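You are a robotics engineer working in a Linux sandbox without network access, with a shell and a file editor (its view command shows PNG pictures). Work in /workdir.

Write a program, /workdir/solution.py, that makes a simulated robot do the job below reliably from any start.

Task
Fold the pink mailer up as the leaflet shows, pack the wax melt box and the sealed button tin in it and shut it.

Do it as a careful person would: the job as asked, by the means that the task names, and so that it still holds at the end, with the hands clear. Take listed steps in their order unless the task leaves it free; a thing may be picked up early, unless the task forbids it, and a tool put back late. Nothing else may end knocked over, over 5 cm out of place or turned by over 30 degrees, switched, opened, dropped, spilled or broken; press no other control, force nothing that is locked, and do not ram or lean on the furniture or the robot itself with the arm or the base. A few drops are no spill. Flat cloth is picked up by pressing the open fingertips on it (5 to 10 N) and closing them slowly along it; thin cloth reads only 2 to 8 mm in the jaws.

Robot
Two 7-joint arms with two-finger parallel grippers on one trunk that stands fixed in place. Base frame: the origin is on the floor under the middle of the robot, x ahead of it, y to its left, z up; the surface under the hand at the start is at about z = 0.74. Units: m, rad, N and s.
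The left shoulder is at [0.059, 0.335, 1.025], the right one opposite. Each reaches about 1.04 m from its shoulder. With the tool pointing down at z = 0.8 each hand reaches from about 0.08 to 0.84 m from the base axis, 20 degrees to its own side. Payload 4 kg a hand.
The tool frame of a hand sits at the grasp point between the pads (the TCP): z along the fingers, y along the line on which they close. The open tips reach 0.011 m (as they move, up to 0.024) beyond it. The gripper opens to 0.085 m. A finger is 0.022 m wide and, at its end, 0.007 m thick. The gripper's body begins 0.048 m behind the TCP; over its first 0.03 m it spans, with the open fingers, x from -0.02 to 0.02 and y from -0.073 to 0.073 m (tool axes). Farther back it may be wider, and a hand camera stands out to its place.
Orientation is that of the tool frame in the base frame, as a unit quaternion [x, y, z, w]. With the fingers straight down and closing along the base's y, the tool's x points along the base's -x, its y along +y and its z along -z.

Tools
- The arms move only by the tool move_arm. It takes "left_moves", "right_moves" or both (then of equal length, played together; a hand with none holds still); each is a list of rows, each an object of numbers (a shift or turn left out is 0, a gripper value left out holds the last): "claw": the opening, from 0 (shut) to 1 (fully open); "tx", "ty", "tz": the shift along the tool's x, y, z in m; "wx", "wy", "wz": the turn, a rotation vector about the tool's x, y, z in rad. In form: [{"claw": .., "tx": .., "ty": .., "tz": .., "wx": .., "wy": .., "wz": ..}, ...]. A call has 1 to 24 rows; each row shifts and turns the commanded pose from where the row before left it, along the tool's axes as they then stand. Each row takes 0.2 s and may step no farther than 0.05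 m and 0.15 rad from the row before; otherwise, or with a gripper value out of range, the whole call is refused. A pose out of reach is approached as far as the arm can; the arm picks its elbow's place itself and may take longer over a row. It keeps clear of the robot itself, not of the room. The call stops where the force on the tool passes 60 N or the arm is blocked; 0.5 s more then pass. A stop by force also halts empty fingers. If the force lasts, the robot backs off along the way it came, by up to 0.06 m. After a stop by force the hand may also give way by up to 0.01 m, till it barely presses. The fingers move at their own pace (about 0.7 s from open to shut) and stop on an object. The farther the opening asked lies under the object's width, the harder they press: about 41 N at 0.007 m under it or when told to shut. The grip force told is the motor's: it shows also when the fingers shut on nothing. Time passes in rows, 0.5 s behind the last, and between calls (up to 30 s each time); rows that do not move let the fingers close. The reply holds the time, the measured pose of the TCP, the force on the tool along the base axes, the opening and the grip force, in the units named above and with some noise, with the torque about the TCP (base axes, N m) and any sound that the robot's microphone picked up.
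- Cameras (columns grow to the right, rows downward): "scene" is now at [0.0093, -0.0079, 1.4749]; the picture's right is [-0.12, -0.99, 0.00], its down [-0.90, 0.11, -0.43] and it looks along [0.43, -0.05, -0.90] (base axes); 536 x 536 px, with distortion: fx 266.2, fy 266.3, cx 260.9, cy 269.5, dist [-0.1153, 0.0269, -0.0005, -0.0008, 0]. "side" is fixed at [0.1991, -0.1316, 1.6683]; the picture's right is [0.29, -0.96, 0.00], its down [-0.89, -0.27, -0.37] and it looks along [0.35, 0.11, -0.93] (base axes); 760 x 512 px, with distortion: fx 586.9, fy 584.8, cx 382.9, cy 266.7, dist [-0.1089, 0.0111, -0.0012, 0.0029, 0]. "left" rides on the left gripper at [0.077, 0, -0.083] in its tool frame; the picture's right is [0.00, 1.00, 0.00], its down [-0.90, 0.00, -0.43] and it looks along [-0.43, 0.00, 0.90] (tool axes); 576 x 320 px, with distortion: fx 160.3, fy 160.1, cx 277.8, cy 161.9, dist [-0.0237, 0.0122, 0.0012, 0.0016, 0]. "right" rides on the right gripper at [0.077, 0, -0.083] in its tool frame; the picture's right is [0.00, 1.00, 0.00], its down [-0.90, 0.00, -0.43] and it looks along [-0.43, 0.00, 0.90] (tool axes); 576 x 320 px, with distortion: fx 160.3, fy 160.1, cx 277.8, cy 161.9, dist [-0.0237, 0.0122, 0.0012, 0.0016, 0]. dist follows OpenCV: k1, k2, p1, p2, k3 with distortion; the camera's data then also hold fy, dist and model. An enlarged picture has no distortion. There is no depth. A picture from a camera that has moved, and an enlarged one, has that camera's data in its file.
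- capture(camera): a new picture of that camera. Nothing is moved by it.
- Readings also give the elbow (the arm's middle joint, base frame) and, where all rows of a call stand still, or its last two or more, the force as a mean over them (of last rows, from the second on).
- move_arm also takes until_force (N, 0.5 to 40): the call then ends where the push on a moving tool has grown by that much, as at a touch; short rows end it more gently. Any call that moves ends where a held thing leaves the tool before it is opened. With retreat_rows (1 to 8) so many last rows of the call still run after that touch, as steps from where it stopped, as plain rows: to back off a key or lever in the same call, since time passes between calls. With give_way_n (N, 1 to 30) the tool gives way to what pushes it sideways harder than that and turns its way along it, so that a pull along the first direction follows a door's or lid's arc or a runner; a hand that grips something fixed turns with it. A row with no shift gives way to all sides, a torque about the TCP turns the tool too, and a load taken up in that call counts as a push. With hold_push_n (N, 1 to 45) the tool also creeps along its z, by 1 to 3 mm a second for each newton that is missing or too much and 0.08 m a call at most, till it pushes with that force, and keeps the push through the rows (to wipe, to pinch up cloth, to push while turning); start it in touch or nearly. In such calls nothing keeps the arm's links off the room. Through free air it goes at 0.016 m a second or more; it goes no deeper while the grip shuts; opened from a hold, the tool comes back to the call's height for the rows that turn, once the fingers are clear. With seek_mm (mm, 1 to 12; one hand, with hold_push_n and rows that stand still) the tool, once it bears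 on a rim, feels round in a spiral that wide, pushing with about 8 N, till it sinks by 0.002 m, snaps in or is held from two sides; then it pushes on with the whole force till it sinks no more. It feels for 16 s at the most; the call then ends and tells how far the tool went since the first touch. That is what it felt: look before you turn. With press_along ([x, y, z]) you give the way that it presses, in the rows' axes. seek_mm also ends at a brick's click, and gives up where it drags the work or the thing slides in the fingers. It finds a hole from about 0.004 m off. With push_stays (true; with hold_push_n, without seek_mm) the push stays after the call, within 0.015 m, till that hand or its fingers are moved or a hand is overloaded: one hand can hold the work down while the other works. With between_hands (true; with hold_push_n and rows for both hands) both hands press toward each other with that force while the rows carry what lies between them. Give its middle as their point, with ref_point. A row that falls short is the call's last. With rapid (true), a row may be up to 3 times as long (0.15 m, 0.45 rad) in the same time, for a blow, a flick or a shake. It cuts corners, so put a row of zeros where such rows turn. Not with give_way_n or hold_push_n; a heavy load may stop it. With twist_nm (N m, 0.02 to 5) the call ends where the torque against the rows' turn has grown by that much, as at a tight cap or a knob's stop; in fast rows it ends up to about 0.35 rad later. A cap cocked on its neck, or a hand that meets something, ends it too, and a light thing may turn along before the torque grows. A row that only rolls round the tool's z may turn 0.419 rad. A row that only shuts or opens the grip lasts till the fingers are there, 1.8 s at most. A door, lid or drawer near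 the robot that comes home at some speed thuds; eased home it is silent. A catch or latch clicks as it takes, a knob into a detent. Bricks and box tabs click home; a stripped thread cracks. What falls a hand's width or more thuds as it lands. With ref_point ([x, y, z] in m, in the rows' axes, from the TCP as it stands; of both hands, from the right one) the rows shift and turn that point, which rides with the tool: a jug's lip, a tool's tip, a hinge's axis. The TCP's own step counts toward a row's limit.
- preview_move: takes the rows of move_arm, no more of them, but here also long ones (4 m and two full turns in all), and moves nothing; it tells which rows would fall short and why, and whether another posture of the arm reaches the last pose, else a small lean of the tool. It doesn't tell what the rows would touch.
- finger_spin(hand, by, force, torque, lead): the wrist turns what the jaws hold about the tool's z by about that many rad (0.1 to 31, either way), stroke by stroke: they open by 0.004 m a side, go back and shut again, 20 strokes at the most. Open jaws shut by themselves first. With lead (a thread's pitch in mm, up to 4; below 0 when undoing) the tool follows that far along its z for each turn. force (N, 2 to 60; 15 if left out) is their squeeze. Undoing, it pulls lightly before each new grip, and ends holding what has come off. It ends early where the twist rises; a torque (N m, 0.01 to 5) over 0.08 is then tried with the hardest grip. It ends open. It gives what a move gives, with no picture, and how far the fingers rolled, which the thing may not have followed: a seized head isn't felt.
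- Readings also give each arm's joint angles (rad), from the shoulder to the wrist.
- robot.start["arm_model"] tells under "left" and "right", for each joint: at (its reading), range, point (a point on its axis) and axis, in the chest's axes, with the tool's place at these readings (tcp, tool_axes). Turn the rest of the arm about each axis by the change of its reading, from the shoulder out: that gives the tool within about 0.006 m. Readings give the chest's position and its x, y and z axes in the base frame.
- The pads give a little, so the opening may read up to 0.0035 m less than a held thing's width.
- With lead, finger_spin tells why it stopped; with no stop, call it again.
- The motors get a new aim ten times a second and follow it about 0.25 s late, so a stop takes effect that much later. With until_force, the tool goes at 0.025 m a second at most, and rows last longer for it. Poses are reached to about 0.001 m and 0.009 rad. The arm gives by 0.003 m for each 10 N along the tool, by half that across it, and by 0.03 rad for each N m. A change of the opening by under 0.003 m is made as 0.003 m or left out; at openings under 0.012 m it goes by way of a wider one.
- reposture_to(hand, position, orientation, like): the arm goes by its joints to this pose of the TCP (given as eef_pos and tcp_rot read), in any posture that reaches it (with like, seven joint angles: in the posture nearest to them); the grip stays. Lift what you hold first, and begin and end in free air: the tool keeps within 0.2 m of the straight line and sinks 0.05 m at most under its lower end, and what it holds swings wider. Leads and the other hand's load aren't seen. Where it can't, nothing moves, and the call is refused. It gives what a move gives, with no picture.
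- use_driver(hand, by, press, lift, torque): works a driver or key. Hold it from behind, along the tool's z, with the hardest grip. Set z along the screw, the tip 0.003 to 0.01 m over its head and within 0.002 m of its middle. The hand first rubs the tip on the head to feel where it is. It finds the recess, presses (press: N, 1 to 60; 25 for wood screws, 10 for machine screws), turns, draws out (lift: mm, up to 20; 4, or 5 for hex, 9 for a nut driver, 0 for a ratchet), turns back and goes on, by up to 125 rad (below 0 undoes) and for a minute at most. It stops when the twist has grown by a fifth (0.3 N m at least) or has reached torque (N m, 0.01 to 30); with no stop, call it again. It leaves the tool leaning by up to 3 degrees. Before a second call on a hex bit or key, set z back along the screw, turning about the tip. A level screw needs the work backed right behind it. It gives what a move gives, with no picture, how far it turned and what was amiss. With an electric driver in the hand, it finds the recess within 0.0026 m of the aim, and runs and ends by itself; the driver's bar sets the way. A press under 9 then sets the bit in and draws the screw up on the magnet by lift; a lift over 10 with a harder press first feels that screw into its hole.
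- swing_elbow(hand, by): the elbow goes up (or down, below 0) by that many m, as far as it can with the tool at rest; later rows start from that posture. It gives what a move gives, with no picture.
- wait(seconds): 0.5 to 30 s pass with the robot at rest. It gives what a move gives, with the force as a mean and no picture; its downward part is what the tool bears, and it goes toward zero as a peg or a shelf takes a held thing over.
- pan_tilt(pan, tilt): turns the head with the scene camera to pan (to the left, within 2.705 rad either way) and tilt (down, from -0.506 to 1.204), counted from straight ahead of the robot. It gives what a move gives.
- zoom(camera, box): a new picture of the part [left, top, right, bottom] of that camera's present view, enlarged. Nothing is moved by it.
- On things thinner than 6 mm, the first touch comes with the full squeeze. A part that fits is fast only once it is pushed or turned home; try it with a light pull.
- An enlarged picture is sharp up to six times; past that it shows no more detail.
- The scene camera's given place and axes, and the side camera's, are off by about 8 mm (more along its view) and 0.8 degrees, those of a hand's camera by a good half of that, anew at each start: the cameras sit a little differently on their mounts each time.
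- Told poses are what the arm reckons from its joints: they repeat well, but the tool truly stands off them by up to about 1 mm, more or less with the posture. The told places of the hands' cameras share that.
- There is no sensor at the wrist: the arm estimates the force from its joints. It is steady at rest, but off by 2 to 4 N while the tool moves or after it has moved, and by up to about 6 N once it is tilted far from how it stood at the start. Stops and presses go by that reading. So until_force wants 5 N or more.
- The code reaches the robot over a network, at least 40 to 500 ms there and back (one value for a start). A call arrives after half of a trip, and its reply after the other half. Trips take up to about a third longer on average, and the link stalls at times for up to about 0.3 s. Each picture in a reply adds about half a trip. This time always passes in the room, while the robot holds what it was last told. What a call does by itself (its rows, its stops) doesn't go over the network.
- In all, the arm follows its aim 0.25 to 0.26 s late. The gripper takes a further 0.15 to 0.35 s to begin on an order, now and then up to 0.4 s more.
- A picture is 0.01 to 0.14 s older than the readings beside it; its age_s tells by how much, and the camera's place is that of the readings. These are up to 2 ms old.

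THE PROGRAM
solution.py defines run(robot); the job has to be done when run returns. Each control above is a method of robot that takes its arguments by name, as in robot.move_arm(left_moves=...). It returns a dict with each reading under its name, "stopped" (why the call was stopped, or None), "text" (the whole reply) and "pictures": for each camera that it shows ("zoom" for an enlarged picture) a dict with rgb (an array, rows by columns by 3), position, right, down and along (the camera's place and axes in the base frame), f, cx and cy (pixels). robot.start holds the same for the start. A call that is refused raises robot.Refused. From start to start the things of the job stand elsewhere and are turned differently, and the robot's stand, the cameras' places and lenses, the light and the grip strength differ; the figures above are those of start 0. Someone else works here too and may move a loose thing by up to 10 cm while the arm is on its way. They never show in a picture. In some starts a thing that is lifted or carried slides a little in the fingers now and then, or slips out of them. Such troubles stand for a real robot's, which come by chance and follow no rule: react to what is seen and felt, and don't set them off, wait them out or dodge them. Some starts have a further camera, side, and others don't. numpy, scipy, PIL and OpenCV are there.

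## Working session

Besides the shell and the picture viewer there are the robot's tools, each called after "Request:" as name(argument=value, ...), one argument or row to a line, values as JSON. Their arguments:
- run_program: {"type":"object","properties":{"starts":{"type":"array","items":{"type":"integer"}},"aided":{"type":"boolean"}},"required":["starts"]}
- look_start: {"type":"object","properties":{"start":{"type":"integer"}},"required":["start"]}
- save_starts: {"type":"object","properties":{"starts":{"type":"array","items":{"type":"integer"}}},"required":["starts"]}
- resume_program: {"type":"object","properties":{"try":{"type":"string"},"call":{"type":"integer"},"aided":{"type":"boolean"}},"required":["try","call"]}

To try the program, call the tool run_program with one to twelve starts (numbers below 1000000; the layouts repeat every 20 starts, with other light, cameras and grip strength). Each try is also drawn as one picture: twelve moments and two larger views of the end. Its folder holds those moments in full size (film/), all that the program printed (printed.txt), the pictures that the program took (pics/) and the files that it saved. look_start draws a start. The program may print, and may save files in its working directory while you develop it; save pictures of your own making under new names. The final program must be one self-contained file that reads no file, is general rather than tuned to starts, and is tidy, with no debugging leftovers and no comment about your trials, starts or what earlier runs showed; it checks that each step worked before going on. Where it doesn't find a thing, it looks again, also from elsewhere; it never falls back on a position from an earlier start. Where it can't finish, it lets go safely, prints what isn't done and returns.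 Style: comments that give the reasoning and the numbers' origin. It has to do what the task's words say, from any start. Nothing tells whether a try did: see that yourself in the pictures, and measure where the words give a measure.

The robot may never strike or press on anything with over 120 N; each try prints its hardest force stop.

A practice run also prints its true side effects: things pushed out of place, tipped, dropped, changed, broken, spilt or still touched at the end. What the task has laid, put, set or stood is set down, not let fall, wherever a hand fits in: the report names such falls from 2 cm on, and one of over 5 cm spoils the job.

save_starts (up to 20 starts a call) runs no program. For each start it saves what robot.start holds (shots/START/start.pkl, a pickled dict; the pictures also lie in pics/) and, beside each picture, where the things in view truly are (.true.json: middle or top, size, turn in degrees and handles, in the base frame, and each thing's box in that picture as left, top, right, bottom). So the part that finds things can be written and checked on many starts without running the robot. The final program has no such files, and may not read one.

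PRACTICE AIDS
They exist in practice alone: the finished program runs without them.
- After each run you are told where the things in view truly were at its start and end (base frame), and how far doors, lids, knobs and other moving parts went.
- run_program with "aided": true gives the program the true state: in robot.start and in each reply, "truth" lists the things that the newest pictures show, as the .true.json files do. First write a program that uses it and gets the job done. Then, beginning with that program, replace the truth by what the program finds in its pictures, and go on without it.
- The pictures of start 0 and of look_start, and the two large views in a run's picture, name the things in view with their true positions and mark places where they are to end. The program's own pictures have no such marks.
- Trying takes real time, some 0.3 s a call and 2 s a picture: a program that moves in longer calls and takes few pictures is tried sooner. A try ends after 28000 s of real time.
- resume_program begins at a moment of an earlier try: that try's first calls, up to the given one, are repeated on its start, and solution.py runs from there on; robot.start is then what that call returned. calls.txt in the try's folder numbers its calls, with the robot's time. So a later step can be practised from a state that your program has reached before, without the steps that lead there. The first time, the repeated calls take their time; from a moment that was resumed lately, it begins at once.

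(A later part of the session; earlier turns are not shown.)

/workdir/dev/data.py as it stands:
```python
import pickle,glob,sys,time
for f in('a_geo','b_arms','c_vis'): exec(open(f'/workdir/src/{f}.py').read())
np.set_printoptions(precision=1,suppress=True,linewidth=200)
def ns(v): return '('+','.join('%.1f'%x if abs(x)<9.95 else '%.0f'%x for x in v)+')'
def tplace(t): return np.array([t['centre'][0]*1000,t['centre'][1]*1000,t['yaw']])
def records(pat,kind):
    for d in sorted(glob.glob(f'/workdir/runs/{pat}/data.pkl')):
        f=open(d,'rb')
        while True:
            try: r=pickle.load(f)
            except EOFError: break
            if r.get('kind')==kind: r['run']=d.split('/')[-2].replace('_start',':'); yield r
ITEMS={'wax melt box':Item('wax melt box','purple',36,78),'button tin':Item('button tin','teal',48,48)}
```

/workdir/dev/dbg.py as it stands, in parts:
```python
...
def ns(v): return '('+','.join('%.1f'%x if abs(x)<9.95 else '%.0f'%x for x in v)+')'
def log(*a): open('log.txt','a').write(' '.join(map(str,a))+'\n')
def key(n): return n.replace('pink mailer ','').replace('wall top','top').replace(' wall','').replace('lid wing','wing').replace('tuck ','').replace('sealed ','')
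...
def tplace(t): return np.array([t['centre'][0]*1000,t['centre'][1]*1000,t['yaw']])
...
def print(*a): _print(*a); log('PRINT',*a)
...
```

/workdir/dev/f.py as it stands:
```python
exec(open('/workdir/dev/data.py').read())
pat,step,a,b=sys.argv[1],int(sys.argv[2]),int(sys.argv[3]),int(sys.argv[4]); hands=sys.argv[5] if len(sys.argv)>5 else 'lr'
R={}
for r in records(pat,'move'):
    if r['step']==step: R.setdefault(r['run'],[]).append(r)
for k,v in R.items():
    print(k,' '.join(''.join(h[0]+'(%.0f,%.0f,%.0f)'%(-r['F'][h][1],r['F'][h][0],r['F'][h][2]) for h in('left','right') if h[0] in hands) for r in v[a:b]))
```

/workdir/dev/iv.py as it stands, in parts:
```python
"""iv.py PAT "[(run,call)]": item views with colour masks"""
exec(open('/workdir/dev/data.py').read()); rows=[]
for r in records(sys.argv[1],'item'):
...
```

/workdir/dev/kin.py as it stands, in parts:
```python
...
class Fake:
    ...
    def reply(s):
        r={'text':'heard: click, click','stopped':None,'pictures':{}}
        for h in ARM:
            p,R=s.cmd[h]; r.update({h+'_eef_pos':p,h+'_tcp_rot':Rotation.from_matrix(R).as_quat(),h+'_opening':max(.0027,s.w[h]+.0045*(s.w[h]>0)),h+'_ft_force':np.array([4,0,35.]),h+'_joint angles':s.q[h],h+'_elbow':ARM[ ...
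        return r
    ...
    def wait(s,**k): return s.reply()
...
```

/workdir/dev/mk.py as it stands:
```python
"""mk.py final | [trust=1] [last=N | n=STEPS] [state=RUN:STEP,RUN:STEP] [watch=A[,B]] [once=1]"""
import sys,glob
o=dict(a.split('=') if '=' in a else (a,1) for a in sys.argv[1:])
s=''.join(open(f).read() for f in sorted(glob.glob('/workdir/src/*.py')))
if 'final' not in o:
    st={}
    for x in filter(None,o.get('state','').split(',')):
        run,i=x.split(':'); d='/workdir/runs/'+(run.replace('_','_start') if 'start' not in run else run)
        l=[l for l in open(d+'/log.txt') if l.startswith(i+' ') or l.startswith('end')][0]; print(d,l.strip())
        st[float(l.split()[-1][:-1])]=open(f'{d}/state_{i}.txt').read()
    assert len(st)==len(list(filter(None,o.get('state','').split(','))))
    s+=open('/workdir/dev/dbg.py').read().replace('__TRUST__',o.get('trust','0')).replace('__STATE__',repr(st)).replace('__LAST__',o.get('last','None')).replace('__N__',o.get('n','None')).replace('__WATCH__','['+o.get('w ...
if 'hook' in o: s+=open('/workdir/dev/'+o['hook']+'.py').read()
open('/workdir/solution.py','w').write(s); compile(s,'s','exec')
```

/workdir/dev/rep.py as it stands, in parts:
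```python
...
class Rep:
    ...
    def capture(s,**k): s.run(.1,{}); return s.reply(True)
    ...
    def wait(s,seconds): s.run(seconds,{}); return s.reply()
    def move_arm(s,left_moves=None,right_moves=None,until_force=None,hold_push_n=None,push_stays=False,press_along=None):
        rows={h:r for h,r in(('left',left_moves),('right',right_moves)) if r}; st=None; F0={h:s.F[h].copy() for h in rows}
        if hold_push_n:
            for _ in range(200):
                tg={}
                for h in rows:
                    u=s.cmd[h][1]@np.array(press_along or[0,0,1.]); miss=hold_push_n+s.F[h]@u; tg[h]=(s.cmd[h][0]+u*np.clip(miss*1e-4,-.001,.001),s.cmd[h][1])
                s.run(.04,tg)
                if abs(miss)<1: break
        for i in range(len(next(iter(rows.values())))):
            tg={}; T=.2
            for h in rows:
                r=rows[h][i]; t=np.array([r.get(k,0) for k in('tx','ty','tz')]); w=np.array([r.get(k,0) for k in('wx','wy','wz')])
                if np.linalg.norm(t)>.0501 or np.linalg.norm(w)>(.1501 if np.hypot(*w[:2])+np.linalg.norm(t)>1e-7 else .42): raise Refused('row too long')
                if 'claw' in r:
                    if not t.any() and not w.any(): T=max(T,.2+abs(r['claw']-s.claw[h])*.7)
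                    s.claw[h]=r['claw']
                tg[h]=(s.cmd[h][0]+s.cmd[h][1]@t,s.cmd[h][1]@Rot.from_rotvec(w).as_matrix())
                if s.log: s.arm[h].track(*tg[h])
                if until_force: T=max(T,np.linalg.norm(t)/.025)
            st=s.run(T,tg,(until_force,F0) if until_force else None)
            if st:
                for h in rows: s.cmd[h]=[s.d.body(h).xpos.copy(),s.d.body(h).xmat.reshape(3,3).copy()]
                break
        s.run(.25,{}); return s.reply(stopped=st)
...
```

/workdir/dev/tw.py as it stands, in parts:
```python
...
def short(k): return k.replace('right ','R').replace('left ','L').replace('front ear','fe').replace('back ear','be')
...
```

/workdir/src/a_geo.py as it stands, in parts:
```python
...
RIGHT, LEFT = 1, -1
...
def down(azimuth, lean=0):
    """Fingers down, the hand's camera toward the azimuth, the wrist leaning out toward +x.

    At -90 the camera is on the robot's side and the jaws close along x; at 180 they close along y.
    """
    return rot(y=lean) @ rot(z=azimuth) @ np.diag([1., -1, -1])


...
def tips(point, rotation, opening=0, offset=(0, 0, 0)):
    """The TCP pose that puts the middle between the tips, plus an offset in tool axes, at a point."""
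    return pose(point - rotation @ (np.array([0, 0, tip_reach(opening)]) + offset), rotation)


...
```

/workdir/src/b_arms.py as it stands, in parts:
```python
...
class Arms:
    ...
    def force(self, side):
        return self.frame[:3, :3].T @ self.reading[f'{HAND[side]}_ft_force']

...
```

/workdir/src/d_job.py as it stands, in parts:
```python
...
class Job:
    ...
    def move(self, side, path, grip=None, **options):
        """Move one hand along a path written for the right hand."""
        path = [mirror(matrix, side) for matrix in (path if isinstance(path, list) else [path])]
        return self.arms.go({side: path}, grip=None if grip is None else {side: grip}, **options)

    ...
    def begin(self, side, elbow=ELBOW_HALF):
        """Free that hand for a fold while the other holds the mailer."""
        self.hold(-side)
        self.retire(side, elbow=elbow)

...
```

```bash
cd /workdir; ls runs/049_start16/pics | sed -n 1,200p | grep -v json | tr '\n' ' '; for d in runs/04[6-9]_*; do echo "$(basename $d) $(sed -n '/^3 fold/,/^8 pack/p' $d/log.txt | grep -o 'back=[0-9/]*\|^[67] l\|click, click\|PRINT\|[LR][bf]e=[0-9/]*' | tr '\n' ' ' | sed 's/back=//g; s/click, click/C/g')"; done
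```

```text
000_left.png 000_right.png 000_scene.png 000_side.png 005_scene.png 006_zoom.png 008_right.png 011_right.png 013_right.png 019_left.png 022_left.png 024_left.png 029_zoom.png 030_zoom.png 031_zoom.png 032_zoom.png 035_right.png 037_right.png 045_zoom.png 046_zoom.png 049_right.png 051_right.png 063_zoom.png 066_zoom.png 072_zoom.png 075_zoom.png 080_zoom.png 083_zoom.png 088_zoom.png 091_zoom.png 096_zoom.png 103_zoom.png 104_left.png 105_right.png 123_zoom.png 124_left.png 131_zoom.png 132_left.png 156_zoom.png 157_right.png 172_zoom.png 173_right.png 198_zoom.png 199_left.png 261_zoom.png 262_left.png 275_zoom.png 276_right.png 343_zoom.png 344_left.png 357_zoom.png 358_right.png 419_zoom.png 420_left.png 432_zoom.png 433_right.png 498_zoom.png 499_left.png 046_start0 90/89 82/81 Rbe=96/89 Rfe=87/88 80/80 Lbe=94/91 Lfe=87/87 6 l C 88/88 7 l C 89/88 
046_start11 88/86 81/80 Rbe=91/87 Rfe=87/89 81/80 Lbe=92/88 Lfe=90/87 6 l C 89/88 7 l C 91/88 
046_start14 86/84 80/79 Rbe=96/90 Rfe=87/86 80/79 Lbe=97/88 Lfe=88/88 6 l C 89/88 7 l C 91/88 
046_start15 92/92 80/79 Rbe=96/91 Rfe=88/89 81/81 Lbe=95/90 Lfe=88/89 6 l C 87/88 7 l C 89/88 
046_start17 89/88 82/81 Rbe=93/89 Rfe=86/87 82/82 Lbe=94/87 Lfe=88/88 6 l C 88/88 7 l C 89/88 
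046_start18 92/91 82/81 Rbe=95/90 Rfe=89/89 81/81 Lbe=100/90 Lfe=90/87 6 l C 88/88 7 l C 89/88 
046_start19 87/87 82/82 Rbe=94/89 Rfe=88/88 82/82 Lbe=93/88 Lfe=89/89 6 l C 87/88 7 l C 89/88 
046_start2 91/91 81/80 Rbe=100/90 Rfe=86/87 81/81 Lbe=93/88 Lfe=88/89 6 l C 88/88 7 l C 89/88 
046_start3 92/92 82/81 Rbe=94/88 Rfe=87/86 81/82 Lbe=92/89 Lfe=29/88 PRINT 80/80 Lbe=100/94 Lfe=82/91 6 l C 88/88 7 l C 89/88 
046_start4 91/88 79/79 Rbe=93/87 Rfe=89/89 80/79 Lbe=97/88 Lfe=88/87 6 l C 88/88 7 l C 90/88 
046_start8 88/87 80/80 Rbe=93/88 Rfe=87/89 80/80 Lbe=94/88 Lfe=89/88 6 l C 88/88 7 l C 90/88 
046_start9 87/87 81/81 Rbe=96/91 Rfe=87/87 82/81 Lbe=91/86 Lfe=86/89 6 l C 88/88 7 l C 88/88 
047_start0 87/86 80/79 Rbe=95/89 Rfe=87/88 80/80 Lbe=91/90 Lfe=88/88 6 l C 88/88 7 l C 90/88 
047_start1 87/86 81/80 Rbe=93/88 Rfe=87/89 81/81 Lbe=95/89 Lfe=87/88 6 l C 88/88 7 l C 89/88 
047_start10 87/86 82/82 Rbe=93/87 Rfe=89/89 81/80 Lbe=98/88 Lfe=86/87 6 l C 88/88 7 l C 89/88 
047_start11 85/84 80/79 Rbe=92/87 Rfe=88/87 81/80 Lbe=93/85 Lfe=90/90 6 l C 89/88 7 l C 90/88 
047_start12 87/87 82/81 Rbe=93/88 Rfe=90/87 80/81 Lbe=101/89 Lfe=85/86 6 l C 88/88 7 l C 90/88 
047_start13 85/84 81/79 Rbe=93/87 Rfe=90/88 80/79 Lbe=94/88 Lfe=89/87 6 l C 88/88 7 l C 90/88 
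047_start14 86/85 81/80 Rbe=94/88 Rfe=87/88 81/80 Lbe=98/88 Lfe=87/88 6 l C 89/88 7 l C 90/88 
047_start16 85/83 78/77 Rbe=95/88 Rfe=88/87 78/77 Lbe=95/89 Lfe=90/86 6 l C 90/88 7 l C 91/88 
047_start17 87/87 83/82 Rbe=93/87 Rfe=86/89 81/81 Lbe=95/88 Lfe=88/87 6 l C 88/88 7 l C 89/88 
047_start3 90/88 78/76 Rbe=93/87 Rfe=88/87 79/79 Lbe=97/92 Lfe=85/87 6 l C 89/88 7 l C 90/88 
047_start4 91/90 81/81 Rbe=93/88 Rfe=89/88 82/82 Lbe=98/85 Lfe=87/90 6 l C 88/88 7 l C 89/88 
047_start5 85/84 79/78 Rbe=92/86 Rfe=88/90 79/78 Lbe=93/89 Lfe=87/90 6 l C 89/88 7 l C 90/88 
048_start0 86/85 80/79 Rbe=94/88 Rfe=87/89 82/81 Lbe=90/88 Lfe=88/91 6 l C 88/88 7 l C 89/88 
048_start16 85/83 78/77 Rbe=93/86 Rfe=87/89 79/77 Lbe=92/87 Lfe=89/89 6 l C 90/88 7 l C 92/88 
048_start17 89/88 82/81 Rbe=93/88 Rfe=86/88 82/82 Lbe=97/87 Lfe=91/88 6 l C 88/88 7 l C 90/88 
048_start22 91/91 82/82 Rbe=95/89 Rfe=85/87 81/81 Lbe=94/88 Lfe=87/88 6 l C 89/90 7 l C 89/90 
048_start26 85/83 78/76 Rbe=93/88 Rfe=88/86 79/78 Lbe=97/89 Lfe=90/86 6 l C 89/88 7 l C 91/88 
048_start27 88/86 78/77 Rbe=93/87 Rfe=87/89 78/77 Lbe=92/88 Lfe=90/90 6 l C 90/88 7 l C 91/88 
048_start29 92/91 82/81 Rbe=94/87 Rfe=87/89 83/82 Lbe=91/86 Lfe=89/89 6 l C 88/88 7 l C 88/88 
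048_start33 88/87 83/82 Rbe=94/88 Rfe=90/88 80/80 Lbe=97/89 Lfe=89/86 6 l C 88/88 7 l C 89/88 
048_start35 87/86 81/81 Rbe=96/90 Rfe=82/86 82/82 Lbe=97/89 Lfe=86/88 6 l C 88/88 7 l C 90/88 
048_start36 89/88 81/81 Rbe=95/88 Rfe=86/89 81/81 Lbe=92/88 Lfe=94/86 6 l C 88/88 7 l C 90/88 
048_start38 91/90 80/79 Rbe=93/88 Rfe=91/90 80/79 Lbe=93/88 Lfe=86/88 6 l C 88/88 7 l C 90/88 
048_start39 88/88 81/81 Rbe=95/90 Rfe=88/86 80/80 Lbe=92/89 Lfe=88/86 6 l C 90/90 7 l C 90/90 
049_start0 86/85 80/79 Rbe=94/88 Rfe=88/88 81/80 Lbe=91/88 Lfe=88/91 6 l C 88/88 7 l C 90/88 
049_start12 88/87 82/81 Rbe=92/87 Rfe=89/88 80/80 Lbe=94/86 Lfe=85/89 6 l C 88/88 7 l C 90/88 
049_start16 85/82 77/76 Rbe=93/86 Rfe=87/88 78/76 Lbe=90/84 Lfe=89/90 6 l 82/80 PRINT 82/80 PRINT 82/80 PRINT 81/80 PRINT PRINT 
049_start19 88/88 82/82 Rbe=92/87 Rfe=89/93 81/80 Lbe=98/89 Lfe=89/88 6 l C 89/89 7 l C 89/89 
049_start21 90/89 83/83 Rbe=93/88 Rfe=90/89 82/82 Lbe=96/88 Lfe=88/90 6 l C 87/88 7 l C 89/88 
049_start23 89/88 83/82 Rbe=95/89 Rfe=87/89 80/80 Lbe=97/91 Lfe=86/87 6 l C 88/88 7 l C 90/88 
049_start24 86/85 81/80 Rbe=94/89 Rfe=89/87 81/80 Lbe=99/89 Lfe=91/87 6 l C 88/88 7 l C 90/88 
049_start26 86/84 80/78 Rbe=92/86 Rfe=87/88 79/78 Lbe=92/86 Lfe=89/88 6 l C 89/88 7 l C 90/89 
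049_start29 87/86 78/76 Rbe=92/86 Rfe=87/89 78/77 Lbe=87/86 Lfe=89/90 6 l C 89/88 PRINT 92/90 PRINT 92/90 PRINT 92/90 PRINT PRINT 
049_start33 89/89 82/81 Rbe=95/88 Rfe=90/87 83/82 Lbe=93/86 Lfe=87/88 6 l C 88/88 7 l C 89/88 
049_start35 89/88 82/81 Rbe=113/90 Rfe=86/87 83/83 Lbe=93/87 Lfe=85/90 6 l C 89/89 7 l C 89/89 
049_start37 84/83 79/78 Rbe=94/89 Rfe=87/86 79/78 Lbe=99/88 Lfe=90/87 6 l C 89/88 7 l 89/88 PRINT 89/88 Rbe=101/83 Rfe=88/93 C 91/88 
```

```bash
cd /workdir; python3 dev/f.py '049_start[13]*' 6 0 22 l
```

```text
049:12 l(2,2,0) l(1,3,1) l(1,6,2) l(2,4,2) l(1,1,1) l(-1,3,2) l(0,1,1) l(-1,2,1) l(-0,3,0) l(-2,2,2) l(-1,1,2) l(1,-0,2) l(4,-0,2) l(2,-1,0) l(4,1,-2) l(4,-2,-1) l(5,-1,-2) l(4,-0,-2) l(3,-1,-2) l(1,-1,10) l(2,1,-2) l(1,-0,0)
049:16 l(-1,-2,-1) l(-0,-1,-2) l(-2,1,-1) l(-2,-2,-1) l(-0,-0,-1) l(-2,-2,0) l(-1,-0,-0) l(-4,-0,1) l(-1,-1,-1) l(-4,-1,0) l(-2,-1,4) l(-1,-0,1) l(-0,0,1) l(1,0,0) l(2,-1,2) l(1,0,-0) l(2,0,-2) l(3,1,-2) l(2,-1,0) l(1,-2,3) l(1,-0,-5) l(0,-0,-0)
049:19 l(1,1,-1) l(-0,1,1) l(-1,4,0) l(1,1,-1) l(0,0,-1) l(1,-0,-1) l(0,2,-2) l(0,1,-1) l(-1,0,-0) l(-3,2,-2) l(-1,-0,2) l(1,0,2) l(1,1,3) l(2,-1,1) l(3,1,1) l(0,1,-0) l(-0,-0,-1) l(1,-0,-1) l(3,-0,-0) l(2,0,-1) l(-0,-3,16) l(2,0,3)
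049:33 l(-1,1,1) l(-0,3,12) l(0,6,10) l(-1,1,2) l(-2,0,2) l(-2,2,2) l(-1,0,1) l(-1,-1,0) l(-0,-0,1) l(-3,1,3) l(-2,-0,2) l(-0,0,2) l(0,1,1) l(2,1,-0) l(3,1,0) l(0,2,-1) l(-1,3,0) l(1,1,4) l(-1,1,1) l(1,0,1) l(-2,0,1) l(-0,0,10)
049:35 l(0,0,-0) l(0,2,3) l(0,3,2) l(0,2,2) l(1,1,2) l(1,1,1) l(-1,1,2) l(-2,0,1) l(-0,1,2) l(-3,0,2) l(-2,-0,3) l(1,1,2) l(2,0,1) l(1,1,0) l(2,1,-0) l(3,1,1) l(3,2,-0) l(1,2,-1) l(2,2,-3) l(-1,-2,16) l(3,1,2) l(-1,0,1)
049:37 l(0,-1,-2) l(-1,0,-1) l(0,3,-1) l(-1,1,1) l(-0,0,-2) l(-1,1,0) l(-0,-0,-0) l(-1,0,-1) l(-1,1,-1) l(-4,1,1) l(1,-1,0) l(0,-1,0) l(-0,0,-1) l(2,0,-2) l(2,-1,-0) l(3,0,-0) l(3,-1,-1) l(0,2,-2) l(0,1,-3) l(-3,1,0) l(-4,-1,14) l(-3,0,0)
```

```bash
cd /workdir; python3 - <<'EOF'
import cv2,numpy as np
r=[]
for a,b in(('198_zoom','199_left'),('261_zoom','262_left')):
    ims=[cv2.imread(f'runs/049_start16/pics/{n}.png') for n in(a,b)]
    r.append(np.hstack([cv2.resize(i,(int(i.shape[1]*420/i.shape[0]),420)) for i in ims]))
w=min(x.shape[1] for x in r); cv2.imwrite('dev/v.png',np.vstack([x[:,:w] for x in r]))
EOF
sed -n '160,170p' runs/049_start16/calls.txt | cut -c1-150
```

```text
160 305.2 s move_arm
161 306.3 s move_arm
162 309.3 s move_arm
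163 311.3 s move_arm
164 314.7 s move_arm
165 314.8 s zoom
166 315.0 s capture
167 318.3 s move_arm
168 320.8 s reposture_to
169 326.2 s move_arm
170 328.2 s move_arm
```

View /workdir/dev/v.png

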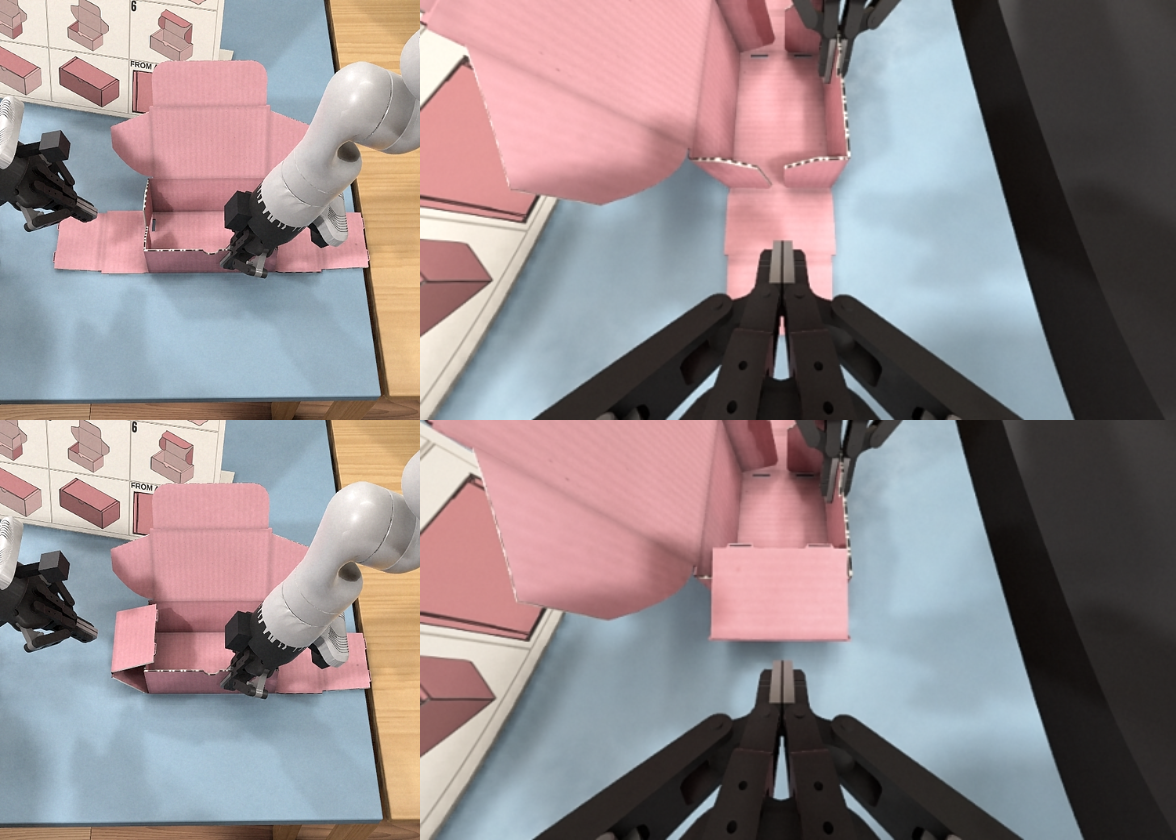

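```bash
cd /workdir; python3 dev/mk.py state=049_16:6 n=1 once=1 watch=6; ls runs | tail -3
```

```text
/workdir/runs/049_start16 6 lock the left wall @166 315s
049_start33
049_start35
049_start37
```

Request:
resume_program(
  try="049_start16",
  call=166,
  aided=true,
)

```text
start 16: the program crashed; ended at 417 s after 115 calls; force stops 0; side effects: order box front is still touched; picture: runs/050_start16/film.png
truly, at the start (base frame, m): pink mailer middle [0.39, 0.067, 0.741], turned -102.0 degrees; wax melt box middle [0.455, 0.369, 0.748], turned 107.0 degrees; pink mailer inside top [0.394, 0.066, 0.743], turned -102.0 degrees; sealed button tin middle [0.501, -0.154, 0.748], turned 51.0 degrees; pink mailer right lid wing middle [0.532, -0.072, 0.741], turned to 0.0 degrees (shut 90.0, open 0.0); pink mailer right back ear middle [0.448, -0.061, 0.741], turned to 0.0 degrees (shut 90.0, open 0.0); pink mailer left inner wall middle [0.431, 0.26, 0.741], turned to 0.0 degrees (shut 90.0, open 0.0); corrugated card layer middle [0.545, 0.562, 0.754], turned -90.0 degrees; pink mailer left wall top middle [0.424, 0.226, 0.741], turned to 0.0 degrees (shut 90.0, open 0.0); pink mailer right inner wall middle [0.348, -0.125, 0.741], turned to 0.0 degrees (shut 90.0, open 0.0); pink mailer right wall top middle [0.356, -0.091, 0.741], turned to 0.0 degrees (shut 90.0, open 0.0); blue daisy blotter middle [0.462, 0.562, 0.754], turned -90.0 degrees; pink mailer right outer wall middle [0.363, -0.056, 0.741], turned to -0.0 degrees (shut 90.0, open 0.0); pink mailer lid middle [0.554, 0.032, 0.741], turned to -0.0 degrees (shut 90.0, open 0.0); pink mailer tuck flap middle [0.632, 0.015, 0.741], turned to -0.0 degrees (shut 90.0, open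 0.0); pink mailer back wall middle [0.473, 0.049, 0.741], turned to -0.0 degrees (shut 90.0, open 0.0)
truly, at the end (base frame, m): pink mailer middle [0.46, 0.003, 0.742], turned -90.0 degrees; wax melt box middle [0.455, 0.369, 0.748], turned 107.0 degrees; pink mailer inside top [0.464, 0.003, 0.744], turned -90.0 degrees; sealed button tin middle [0.621, -0.179, 0.748], turned 33.0 degrees; pink mailer front wall middle [0.408, 0.003, 0.775], turned to 89.0 degrees (shut 90.0, open 0.0); pink mailer left wall top middle [0.462, 0.146, 0.789], turned to 39.1 degrees (shut 90.0, open 0.0); pink mailer left inner wall middle [0.462, 0.119, 0.807], turned to 71.4 degrees (shut 90.0, open 0.0); pink mailer right front ear middle [0.43, -0.088, 0.774], turned to 87.8 degrees (shut 90.0, open 0.0); pink mailer left outer wall middle [0.461, 0.121, 0.764], turned to 40.6 degrees (shut 90.0, open 0.0); pink mailer left front ear middle [0.431, 0.093, 0.774], turned to 89.5 degrees (shut 90.0, open 0.0); pink mailer left back ear middle [0.496, 0.095, 0.777], turned to 84.3 degrees (shut 90.0, open 0.0); pink mailer right back ear middle [0.495, -0.089, 0.776], turned to 86.2 degrees (shut 90.0, open 0.0); pink mailer back wall middle [0.518, 0.003, 0.774], turned to 80.9 degrees (shut 90.0, open 0.0); pink mailer left lid wing middle [0.551, 0.108, 0.849], turned to 1.2 degrees (shut 90.0, open 0.0); pink mailer right outer wall middle [0.46, -0.123, 0.742], turned to 0.7 degrees (shut 90.0, open 0.0); pink mailer right wall top middle [0.459, -0.159, 0.743], turned to 1.2 degrees (shut 90.0, open 0.0)
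truly, parts that move: pink mailer right lid wing turns from 90 (shut) to 0 (open) degrees: 0 at the start, 0 to 5.2 on the way, 1.2 at the end; pink mailer right back ear turns from 90 (shut) to 0 (open) degrees: 0 at the start, -32.1 to 166.7 on the way, 86.2 at the end; pink mailer left inner wall turns from 90 (shut) to 0 (open) degrees: 0 at the start, 0 to 120.3 on the way, 71.4 at the end; pink mailer left wall top turns from 90 (shut) to 0 (open) degrees: 0 at the start, -0.1 to 69.9 on the way, 39.1 at the end; pink mailer right inner wall turns from 90 (shut) to 0 (open) degrees: 0 at the start, -0.9 to 0.1 on the way, 0 at the end; pink mailer right wall top turns from 90 (shut) to 0 (open) degrees: 0 at the start, -0.7 to 1.6 on the way, 1.2 at the end; pink mailer right outer wall turns from 90 (shut) to 0 (open) degrees: -0 at the start, -0.1 to 11.7 on the way, 0.7 at the end; pink mailer lid turns from 90 (shut) to 0 (open) degrees: -0 at the start, -46.8 to -0 on the way, -22.5 at the end
Traceback (most recent call last):
  File "solution.py", line 1552, in run
    if TRIES: step(); continue
              ~~~~^^
  File "solution.py", line 1401, in <lambda>
    ('lock the left wall', lambda: self.side_wall(LEFT)),
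                                   ~~~~~~~~~~~~~~^^^^^^
  File "solution.py", line 1188, in side_wall
    raise Failed(f'the {HAND[side]} wall has not locked')
<run_path>.Failed: the left wall has not locked
```

```bash
cd /workdir; sed 's/ q([^)]*)//g' runs/050_start16/log.txt | cut -c1-200 | head -60; ls runs/050_start16/*.jpg | tr '\n' ' ' | sed 's/runs.050_start16.//g'; ls dev/*.py | tr '\n' ' '
```

```text
6 lock the left wall @166 0s
   167w l(-377,-76,295)F(-1.5,-2.1,-0.5)w0.0 M(1.4,0.3,2.0,0.5) back=77 front=89 Lbe=84 Lfe=90 lid=-22 Rbe=86 Rfe=88
  169 nudge 
   170w l(-94,95,42)F(-2.6,-1.4,-0.3)w0.0 M(1.4,0.3,2.0,0.5)
   172w l(-96,62,43)F(-0.7,1.6,-1.1)w0.0 M(0.4,-1.8,2.0,1.5) back=93
   174w l(-214,85,78)F(-1.8,-2.4,0.2)w0.0 M(1.4,0.3,2.0,0.5) back=83
   176w l(-300,0.2,73)F(-1.5,-0.7,0.0)w0.0 M(1.4,0.3,2.0,0.5)
   178w l(-281,-0.3,42)F(-1.7,-1.4,0.0)w0.0 r(46,-51,66)F(0.9,-0.4,0.4)w3.3 M(4.3,2.3,26,0.5) Router=12
   180w l(-218,-0.5,37)F(-1.6,-1.2,-0.3)w0.0 M(4.3,2.3,26,0.5)
   182w l(-139,-0.6,116)F(-1.8,-1.6,0.5)w0.0 r(32,-50,51)F(-0.1,-0.6,2.6)w2.6 M(1.3,3.3,2.0,-0.5) Linner=6 Louter=73 Ltop=7 Router=1
   184w l(-151,-0.7,91)F(-1.9,-1.1,-1.1)w44.6 M(1.3,2.3,2.0,-0.5)
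   186w l(-100,-0.2,85)F(-3.9,-0.2,0.1)w45.5 M(2.3,2.3,2.0,-0.5) Lbe=90 Linner=12 Louter=90 Ltop=36
   188w l(-83,-0.3,78)F(-1.8,-1.0,3.1)w46.9 M(2.3,2.3,2.0,-0.5) Linner=35 Ltop=65
   190w l(-74,-0.2,53)F(-2.1,-0.2,1.7)w45.5 M(0.3,2.2,2.0,-0.5) Linner=75
   192w l(-78,-0.5,52)F(1.2,-0.4,0.9)w36.3 M(0.3,2.2,2.0,0.5) Linner=80
   194w l(-81,-0.5,47)F(1.0,1.6,0.0)w36.0 M(0.3,2.2,2.0,0.5) Linner=92 Ltop=70
   196w l(-84,-0.8,49)F(1.2,-0.2,0.5)w29.7 M(0.3,2.2,2.0,0.5) Linner=98
   198w l(-88,-0.8,50)F(1.6,-0.5,0.0)w24.1 M(-0.7,2.2,2.0,0.5) Linner=105
   200w l(-90,-0.2,50)F(2.7,-0.7,-0.7)w17.5 M(-0.7,3.2,2.0,0.5) Linner=112
   202w l(-90,-0.3,52)F(2.6,-1.1,0.3)w12.5 M(-1.7,3.2,3.0,0.5) Linner=116 Ltop=64
   204w l(-91,-0.8,52)F(2.5,-0.3,-3.3)w9.2 M(-0.7,2.2,3.0,0.5)
   206w l(-90,0.4,46)F(-0.8,-3.4,12)w9.2 M(0.3,3.2,1.0,0.5)
   208w l(-90,-0.2,45)F(2.3,-0.3,0.6)w9.2 M(0.3,2.2,2.0,0.5)
   210w l(-91,-0.1,45)F(-0.5,-0.3,-0.3)w24.1 M(0.3,2.2,2.0,0.5) Linner=110
   212w l(-81,-0.8,46)F(0.4,0.0,0.6)w36.0 M(0.3,2.2,2.0,0.5) Linner=103 Ltop=58
   214w l(-84,-0.9,49)F(1.3,-1.1,-0.4)w29.0 M(0.3,2.2,2.0,0.5) Linner=110
   216w l(-87,-0.7,50)F(1.6,-0.4,-0.7)w23.8 M(0.3,2.2,2.0,0.5) Linner=116
   218w l(-89,-0.6,50)F(1.9,-0.6,-0.8)w17.5 M(-0.7,2.2,2.0,0.5) Linner=120
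   220w l(-90,-0.9,51)F(2.3,-2.7,-3.0)w13.2 M(-1.7,2.2,3.0,0.5)
   222w l(-91,-0.9,52)F(1.8,0.0,0.0)w9.2 M(-1.7,2.2,3.0,0.5)
   224w l(-90,0.3,42)F(2.0,0.1,8.3)w9.2 M(0.3,2.2,1.0,0.5) Ltop=63
   226w l(-91,-0.1,44)F(1.7,0.2,-3.0)w9.2 M(-0.7,2.2,2.0,0.5)
   228w l(-91,-0.1,44)F(-0.3,0.4,-1.8)w24.1 M(0.3,2.2,2.0,0.5) Linner=112
   230w l(-81,-0.3,47)F(0.2,-0.3,0.1)w36.3 M(0.3,2.2,2.0,0.5) Linner=104 Ltop=57
   232w l(-84,-0.5,48)F(0.7,0.1,-0.8)w29.7 M(0.3,2.2,2.0,0.5) Linner=111
   234w l(-87,-0.8,49)F(2.6,0.8,-0.9)w24.1 M(0.3,2.2,2.0,0.5) Linner=117
   236w l(-90,-0.6,50)F(2.8,-0.8,-2.1)w17.5 M(-1.7,2.2,2.0,0.5) Linner=120
   238w l(-91,-1.1,51)F(4.0,-0.9,-3.6)w12.5 M(-1.7,2.2,3.0,0.5) Ltop=60
   240w l(-91,-0.7,52)F(3.7,1.0,0.3)w9.2 M(-1.7,2.2,3.0,0.5)
   242w l(-90,0.5,42)F(0.4,-1.1,7.9)w9.2 M(0.3,2.2,2.0,0.5) Linner=116
   244w l(-91,0.1,44)F(1.5,0.8,-1.6)w9.2 M(-0.7,2.2,2.0,0.5)
   246w l(-91,0.1,44)F(0.2,-0.7,-0.4)w24.1 M(0.3,2.2,2.0,0.5) Linner=112
   248w l(-82,-0.0,47)F(1.2,-1.1,-1.2)w36.3 M(0.3,2.2,2.0,-0.5) Linner=105 Ltop=57
   250w l(-85,-0.1,48)F(1.1,-0.2,-0.9)w29.7 M(0.3,2.2,2.0,0.5) Linner=111
   252w l(-87,-0.3,49)F(1.0,-0.5,0.5)w23.8 M(0.3,2.2,2.0,0.5) Linner=117
   254w l(-90,-0.7,50)F(4.8,1.3,-2.0)w17.5 M(-1.7,2.2,2.0,0.5)
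   256w l(-90,-0.2,52)F(3.0,-1.4,-1.6)w12.5 M(-1.7,2.2,3.0,0.5) Ltop=60
   258w l(-91,-0.4,52)F(0.3,-0.1,-1.3)w9.2 M(-1.7,2.2,3.0,0.5)
   259> stopped in row 3 (left hand): the held thing left the tool; the commanded pose is now the 
   260w l(-90,-0.2,53)F(-1.3,-1.0,-2.7)w9.2 M(-0.7,2.2,4.0,0.5)
   262w l(-90,0.5,44)F(-2.8,0.7,11)w9.2 M(0.3,2.2,2.0,-0.5)
   264w l(-90,0.2,45)F(-1.1,0.3,0.6)w9.2 M(-0.7,2.2,2.0,0.5)
   266w l(-90,-0.2,45)F(1.1,-1.4,-0.2)w24.1 M(-1.7,3.2,3.0,0.5) Linner=110
   268w l(-90,-0.6,45)F(0.6,-1.2,-0.2)w30.0 M(-0.7,2.2,2.0,0.5)
   270w l(-89,-0.4,110)F(-0.8,-0.3,-0.1)w30.0 M(-0.7,2.2,3.0,0.5) Lbe=84 Linner=72 Louter=52 Ltop=38
   272w l(-89,-0.1,104)F(-0.6,-0.3,0.3)w0.0 M(-0.7,2.2,3.0,0.5) Linner=75 Louter=40
   274w l(-89,-0.5,96)F(-0.7,0.2,1.8)w0.0 M(-0.7,2.2,2.0,0.5) Linner=82
   276w l(-89,-0.5,141)F(-0.8,-0.2,1.2)w0.0 M(-0.7,3.2,2.0,0.5) Linner=71
   278w l(-176,-0.4,93)F(-2.1,-0.4,-1.1)w0.0 M(-0.7,2.2,2.0,0.5)
  281 M(461,5.3,-91) err(1.0,2.3,-0.7) back=83/81 Louter=42/41 [Linner 71] [Ltop 39]  
w167.jpg w170.jpg w172.jpg w174.jpg w176.jpg w178.jpg w180.jpg w182.jpg w184.jpg w186.jpg w188.jpg w190.jpg w192.jpg w194.jpg w196.jpg w198.jpg w200.jpg w202.jpg w204.jpg w206.jpg w208.jpg w210.jpg w212.jpg w214.jpg w216.jpg w218.jpg w220.jpg w222.jpg w224.jpg w226.jpg w228.jpg w230.jpg w232.jpg w234.jpg w236.jpg w238.jpg w240.jpg w242.jpg w244.jpg w246.jpg w248.jpg w250.jpg w252.jpg w254.jpg w256.jpg w258.jpg w260.jpg w262.jpg w264.jpg w266.jpg w268.jpg w270.jpg w272.jpg w274.jpg w276.jpg w278.jpg dev/cal.py dev/cam.py dev/col.py dev/core.py dev/ctl.py dev/data.py dev/dbg.py dev/design.py dev/e1.py dev/ed.py dev/f.py dev/geo.py dev/h_both.py dev/h_shut.py dev/ik.py dev/iv.py dev/k2.py dev/kin.py dev/lib0.py dev/mk.py dev/mont.py dev/ov.py dev/ov2.py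 dev/probe.py dev/rect.py dev/rep.py dev/scan.py dev/sim.py dev/steps.py dev/summ.py dev/t0.py dev/t1.py dev/t2.py dev/ti.py dev/ti2.py dev/tm.py dev/top.py dev/tw.py dev/v1.py dev/v2.py dev/v3.py dev/v4.py dev/v5.py dev/v6.py dev/vis.py dev/wm.py 
```

```bash
cd /workdir; cat > /tmp/b.py <<'EOF'
exec(open('/workdir/dev/data.py').read())
import re
R={}
for r in records('04[6-9]_*','move'):
    if r['step']==3: R.setdefault(r['run'],[]).append(r)
out=[]
for k,v in R.items():
    L=open('/workdir/runs/'+k.replace(':','_start')+'/log.txt').read(); m=re.findall(r'back=\d+/(\d+)',L)
    P=[r for r in v if 'right_moves' in r['args'] and 'left_moves' not in r['args'] and len(r['args']['right_moves']) in(2,3) and abs(r['args']['right_moves'][0]['tz'])<1e-3 and 1e-3<np.linalg.norm([r['args']['right_moves'][0][a] for a in('tx','ty')])<.0045]
    i=v.index(P[0]); F=lambda r,h:'(%.0f,%.0f,%.0f)'%(-r['F'][h][1],r['F'][h][0],r['F'][h][2])
    out.append((m[0],m[1],k,'pre'+F(v[i-1],'right'),' '.join(F(r,'right') for r in P),'w%.1f'%(P[-1]['w']['right']*1000),'L'+F(P[-1],'left')))
for o in sorted(out): print(*o)
EOF
python3 /tmp/b.py
```

```text
82 76 049:16 pre(4,-2,20) (6,-5,28) w5.6 L(-6,-1,1)
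83 76 048:26 pre(3,5,14) (4,5,22) (4,4,28) w3.5 L(-4,-4,4)
83 77 047:16 pre(6,-1,16) (7,-4,23) (7,-6,29) w5.9 L(-6,-4,0)
83 77 048:16 pre(6,-1,16) (7,-2,24) (8,-6,29) w5.9 L(-6,-2,2)
83 78 049:37 pre(5,3,14) (5,2,24) (6,2,28) w3.6 L(-5,-3,-0)
84 78 047:5 pre(8,-4,19) (8,-5,25) (9,-7,28) w5.9 L(-6,-4,-1)
84 78 049:26 pre(4,7,17) (4,6,25) (5,5,29) w3.5 L(-5,-4,4)
84 79 046:14 pre(9,3,17) (10,-0,25) (8,-1,26) (8,-2,27) w6.7 L(-4,-3,3)
84 79 047:11 pre(7,-0,19) (10,-3,25) (10,-5,29) w5.9 L(-4,1,2)
84 79 047:13 pre(7,4,19) (8,3,27) (8,2,30) w3.6 L(-5,-3,5)
85 79 048:0 pre(6,7,20) (5,7,26) (6,6,30) w3.6 L(-2,0,1)
85 79 049:0 pre(5,9,16) (7,8,24) (7,8,28) w3.6 L(-6,-1,-0)
85 80 047:14 pre(11,-0,21) (12,-2,25) (10,-1,26) (8,-1,28) w7.0 L(-3,0,1)
85 80 049:24 pre(4,7,17) (6,7,25) (6,6,30) w4.4 L(-3,-4,2)
86 76 049:29 pre(5,2,19) (6,1,27) w3.6 L(-3,-4,4)
86 77 048:27 pre(5,4,20) (4,4,27) w3.6 L(-4,-6,3)
86 79 047:0 pre(4,8,21) (4,8,26) (5,7,31) w3.6 L(-1,-1,-1)
86 80 046:11 pre(7,3,11) (10,-1,17) (9,-3,22) (8,-2,30) w7.4 L(-4,-2,3)
86 80 047:1 pre(6,5,10) (7,3,20) (8,4,24) (9,4,28) w4.8 L(-2,-5,2)
86 81 048:35 pre(6,1,13) (6,-0,20) (8,-0,24) (10,-1,28) w4.3 L(-6,-3,2)
86 82 047:10 pre(6,7,15) (7,5,22) (8,3,26) (10,1,31) w5.6 L(-6,-3,3)
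87 80 046:8 pre(5,2,14) (7,-1,22) (7,-3,25) (7,-2,29) w5.8 L(-6,-2,0)
87 81 046:9 pre(4,6,18) (4,3,24) (5,4,31) w3.5 L(-4,-3,1)
87 81 047:12 pre(4,0,19) (5,-2,25) (5,-1,26) (4,-2,28) w5.9 L(-3,2,-2)
87 81 049:12 pre(6,2,14) (8,-0,21) (8,-3,26) (7,-3,27) w6.5 L(-2,0,2)
87 82 046:19 pre(2,5,11) (1,2,18) (4,2,23) (3,1,27) w4.4 L(-7,-1,-1)
87 82 047:17 pre(6,2,14) (8,1,22) (8,-1,25) (7,-2,30) w6.4 L(-5,-2,1)
87 82 048:33 pre(4,10,9) (5,8,17) (6,5,22) (6,4,26) w5.6 L(-6,-4,4)
88 76 047:3 pre(5,5,14) (6,4,23) (7,3,28) w3.6 L(-3,-4,0)
88 79 046:4 pre(3,5,15) (6,4,24) (7,4,27) w3.6 L(-5,-1,2)
88 81 046:17 pre(3,2,15) (6,1,22) (6,-2,26) (8,-4,30) w6.0 L(-5,-4,0)
88 81 048:17 pre(6,3,15) (8,0,22) (7,-1,26) (8,-2,30) w6.8 L(-4,-3,-1)
88 81 048:36 pre(5,6,9) (3,6,15) (4,6,20) (7,3,25) w4.9 L(-4,-5,2)
88 81 048:39 pre(2,3,11) (2,2,20) (2,0,25) (2,1,29) w3.6 L(-5,-4,4)
88 81 049:35 pre(7,2,13) (9,2,20) (9,1,24) (9,-0,28) w4.9 L(-5,-3,1)
88 82 049:19 pre(3,3,13) (4,2,19) (5,1,22) (5,0,28) w4.8 L(-6,-4,1)
88 82 049:23 pre(5,1,17) (6,-1,24) (7,-2,26) (7,-2,30) w5.3 L(-4,-0,4)
89 81 046:0 pre(5,10,14) (5,9,23) (6,9,25) (7,10,29) w3.6 L(-2,-4,-1)
89 81 049:33 pre(6,5,12) (6,5,20) (7,4,25) (8,3,30) w4.3 L(-6,-2,4)
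89 83 049:21 pre(7,3,15) (4,0,19) (6,-0,26) (7,-1,29) w5.6 L(-0,-2,4)
90 79 048:38 pre(5,1,15) (7,1,23) (7,0,28) w3.6 L(-5,-2,3)
90 81 047:4 pre(5,4,19) (6,2,26) (5,2,32) w3.6 L(-3,-1,1)
91 80 046:2 pre(6,5,14) (6,2,21) (5,1,24) (8,0,27) w5.3 L(-6,-1,4)
91 81 046:18 pre(3,3,14) (4,2,21) (5,2,26) (5,3,30) w3.5 L(-4,-1,2)
91 81 048:29 pre(6,4,13) (4,5,20) (5,3,26) (5,3,32) w4.1 L(-4,-6,3)
91 82 048:22 pre(-0,4,14) (2,3,21) (-1,3,26) (2,2,31) w4.0 L(-4,-2,2)
92 79 046:15 pre(7,5,20) (7,4,27) (7,4,31) w3.3 L(-4,-2,2)
92 81 046:3 pre(7,5,12) (5,6,21) (7,4,25) (7,5,28) w3.6 L(-7,-4,1)
```

```bash
cd /workdir; cat > dev/h_nudge.py <<'EOF'

def _t(tag):
    try: c=P.r.capture(camera='side')
    except P.Refused: c=P.r.zoom(camera='scene',box=[150,150,380,340])
    T={key(t['name']):t for t in c.get('truth') or []}; a=J[0].arms
    log('   T',tag,*[short(n)+'=%.1f'%T[n]['now'] for n in('back','front','left back ear','right back ear','lid') if n in T],'F',ns(a.force(LEFT)),'M',ns(tplace(T['pink mailer'])) if 'pink mailer' in T else '')
def _sw(s,side):
    s.begin(side)
    def at(x,y,z=36): return tips([x,y,z],down(180,75))
    s.move(side,[at(190,95,72),at(70,95)],0); _t('start')
    for y,z,hold in((61,36,0),(61,36,10),(57,36,0),(53,36,0),(53,36,10),(55,55,0),(49,55,0),(49,55,30)):
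        s.move(side,at(70,85,z)); s.move(side,at(70,y,z),step=10,dwell=3); _t(f'in {y} {z}')
        if hold: s.arms.wait(hold)
        s.move(side,at(70,85,z)); _t(f'  out hold {hold}')
        s.arms.wait(10); _t('  +10s')
Job.side_wall=_sw
EOF
python3 dev/mk.py state=049_16:6 n=1 once=1 hook=h_nudge
```

```text
/workdir/runs/049_start16 6 lock the left wall @166 315s
```

Request:
resume_program(
  try="049_start16",
  call=166,
  aided=true,
)

```text
start 16: the program ran to its end; ended at 493 s after 63 calls; force stops 0; side effects: order box front is still touched; picture: runs/051_start16/film.png
truly, at the start (base frame, m): pink mailer middle [0.39, 0.067, 0.741], turned -102.0 degrees; wax melt box middle [0.455, 0.369, 0.748], turned 107.0 degrees; pink mailer inside top [0.394, 0.066, 0.743], turned -102.0 degrees; sealed button tin middle [0.501, -0.154, 0.748], turned 51.0 degrees; pink mailer right lid wing middle [0.532, -0.072, 0.741], turned to 0.0 degrees (shut 90.0, open 0.0); pink mailer right back ear middle [0.448, -0.061, 0.741], turned to 0.0 degrees (shut 90.0, open 0.0); pink mailer left inner wall middle [0.431, 0.26, 0.741], turned to 0.0 degrees (shut 90.0, open 0.0); corrugated card layer middle [0.545, 0.562, 0.754], turned -90.0 degrees; pink mailer left wall top middle [0.424, 0.226, 0.741], turned to 0.0 degrees (shut 90.0, open 0.0); pink mailer right inner wall middle [0.348, -0.125, 0.741], turned to 0.0 degrees (shut 90.0, open 0.0); pink mailer right wall top middle [0.356, -0.091, 0.741], turned to 0.0 degrees (shut 90.0, open 0.0); blue daisy blotter middle [0.462, 0.562, 0.754], turned -90.0 degrees; pink mailer right outer wall middle [0.363, -0.056, 0.741], turned to -0.0 degrees (shut 90.0, open 0.0);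 pink mailer lid middle [0.554, 0.032, 0.741], turned to -0.0 degrees (shut 90.0, open 0.0); pink mailer tuck flap middle [0.632, 0.015, 0.741], turned to -0.0 degrees (shut 90.0, open 0.0); pink mailer back wall middle [0.473, 0.049, 0.741], turned to -0.0 degrees (shut 90.0, open 0.0)
truly, at the end (base frame, m): pink mailer middle [0.458, 0.001, 0.742], turned -90.0 degrees; wax melt box middle [0.455, 0.369, 0.748], turned 107.0 degrees; pink mailer inside top [0.462, 0.001, 0.743], turned -90.0 degrees; sealed button tin middle [0.621, -0.179, 0.748], turned 33.0 degrees; pink mailer front wall middle [0.405, 0.001, 0.774], turned to 89.2 degrees (shut 90.0, open 0.0); pink mailer left lid wing middle [0.544, 0.107, 0.85], turned to 1.4 degrees (shut 90.0, open 0.0); pink mailer left back ear middle [0.492, 0.093, 0.775], turned to 84.2 degrees (shut 90.0, open 0.0); pink mailer right front ear middle [0.428, -0.089, 0.773], turned to 87.9 degrees (shut 90.0, open 0.0); pink mailer back wall middle [0.515, 0.001, 0.774], turned to 82.9 degrees (shut 90.0, open 0.0); pink mailer right back ear middle [0.491, -0.09, 0.775], turned to 86.3 degrees (shut 90.0, open 0.0); pink mailer lid middle [0.544, 0.001, 0.85], turned to -22.8 degrees (shut 90.0, open 0.0); pink mailer left outer wall middle [0.458, 0.127, 0.742], turned to 0.4 degrees (shut 90.0, open 0.0); pink mailer left front ear middle [0.429, 0.091, 0.773], turned to 89.8 degrees (shut 90.0, open 0.0); pink mailer right outer wall middle [0.457, -0.125, 0.742], turned to 0.3 degrees (shut 90.0, open 0.0); pink mailer left wall top middle [0.459, 0.163, 0.742], turned to 1.1 degrees (shut 90.0, open 0.0); pink mailer left inner wall middle [0.459, 0.198, 0.744], turned to 1.1 degrees (shut 90.0, open 0.0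)
truly, parts that move: pink mailer right lid wing turns from 90 (shut) to 0 (open) degrees: 0 at the start, 0 to 1.2 on the way, 1.2 at the end; pink mailer right back ear turns from 90 (shut) to 0 (open) degrees: 0 at the start, 0 to 86.3 on the way, 86.3 at the end; pink mailer left inner wall turns from 90 (shut) to 0 (open) degrees: 0 at the start, 0 to 1.2 on the way, 1.1 at the end; pink mailer left wall top turns from 90 (shut) to 0 (open) degrees: 0 at the start, 0 to 1.1 on the way, 1.1 at the end; pink mailer right inner wall turns from 90 (shut) to 0 (open) degrees: 0 at the start, 0 to 0 on the way, 0 at the end; pink mailer right wall top turns from 90 (shut) to 0 (open) degrees: 0 at the start, 0 to 0 on the way, -0 at the end; pink mailer right outer wall turns from 90 (shut) to 0 (open) degrees: -0 at the start, -0 to 0.4 on the way, 0.3 at the end; pink mailer lid turns from 90 (shut) to 0 (open) degrees: -0 at the start, -22.8 to -0 on the way, -22.8 at the end
done
```

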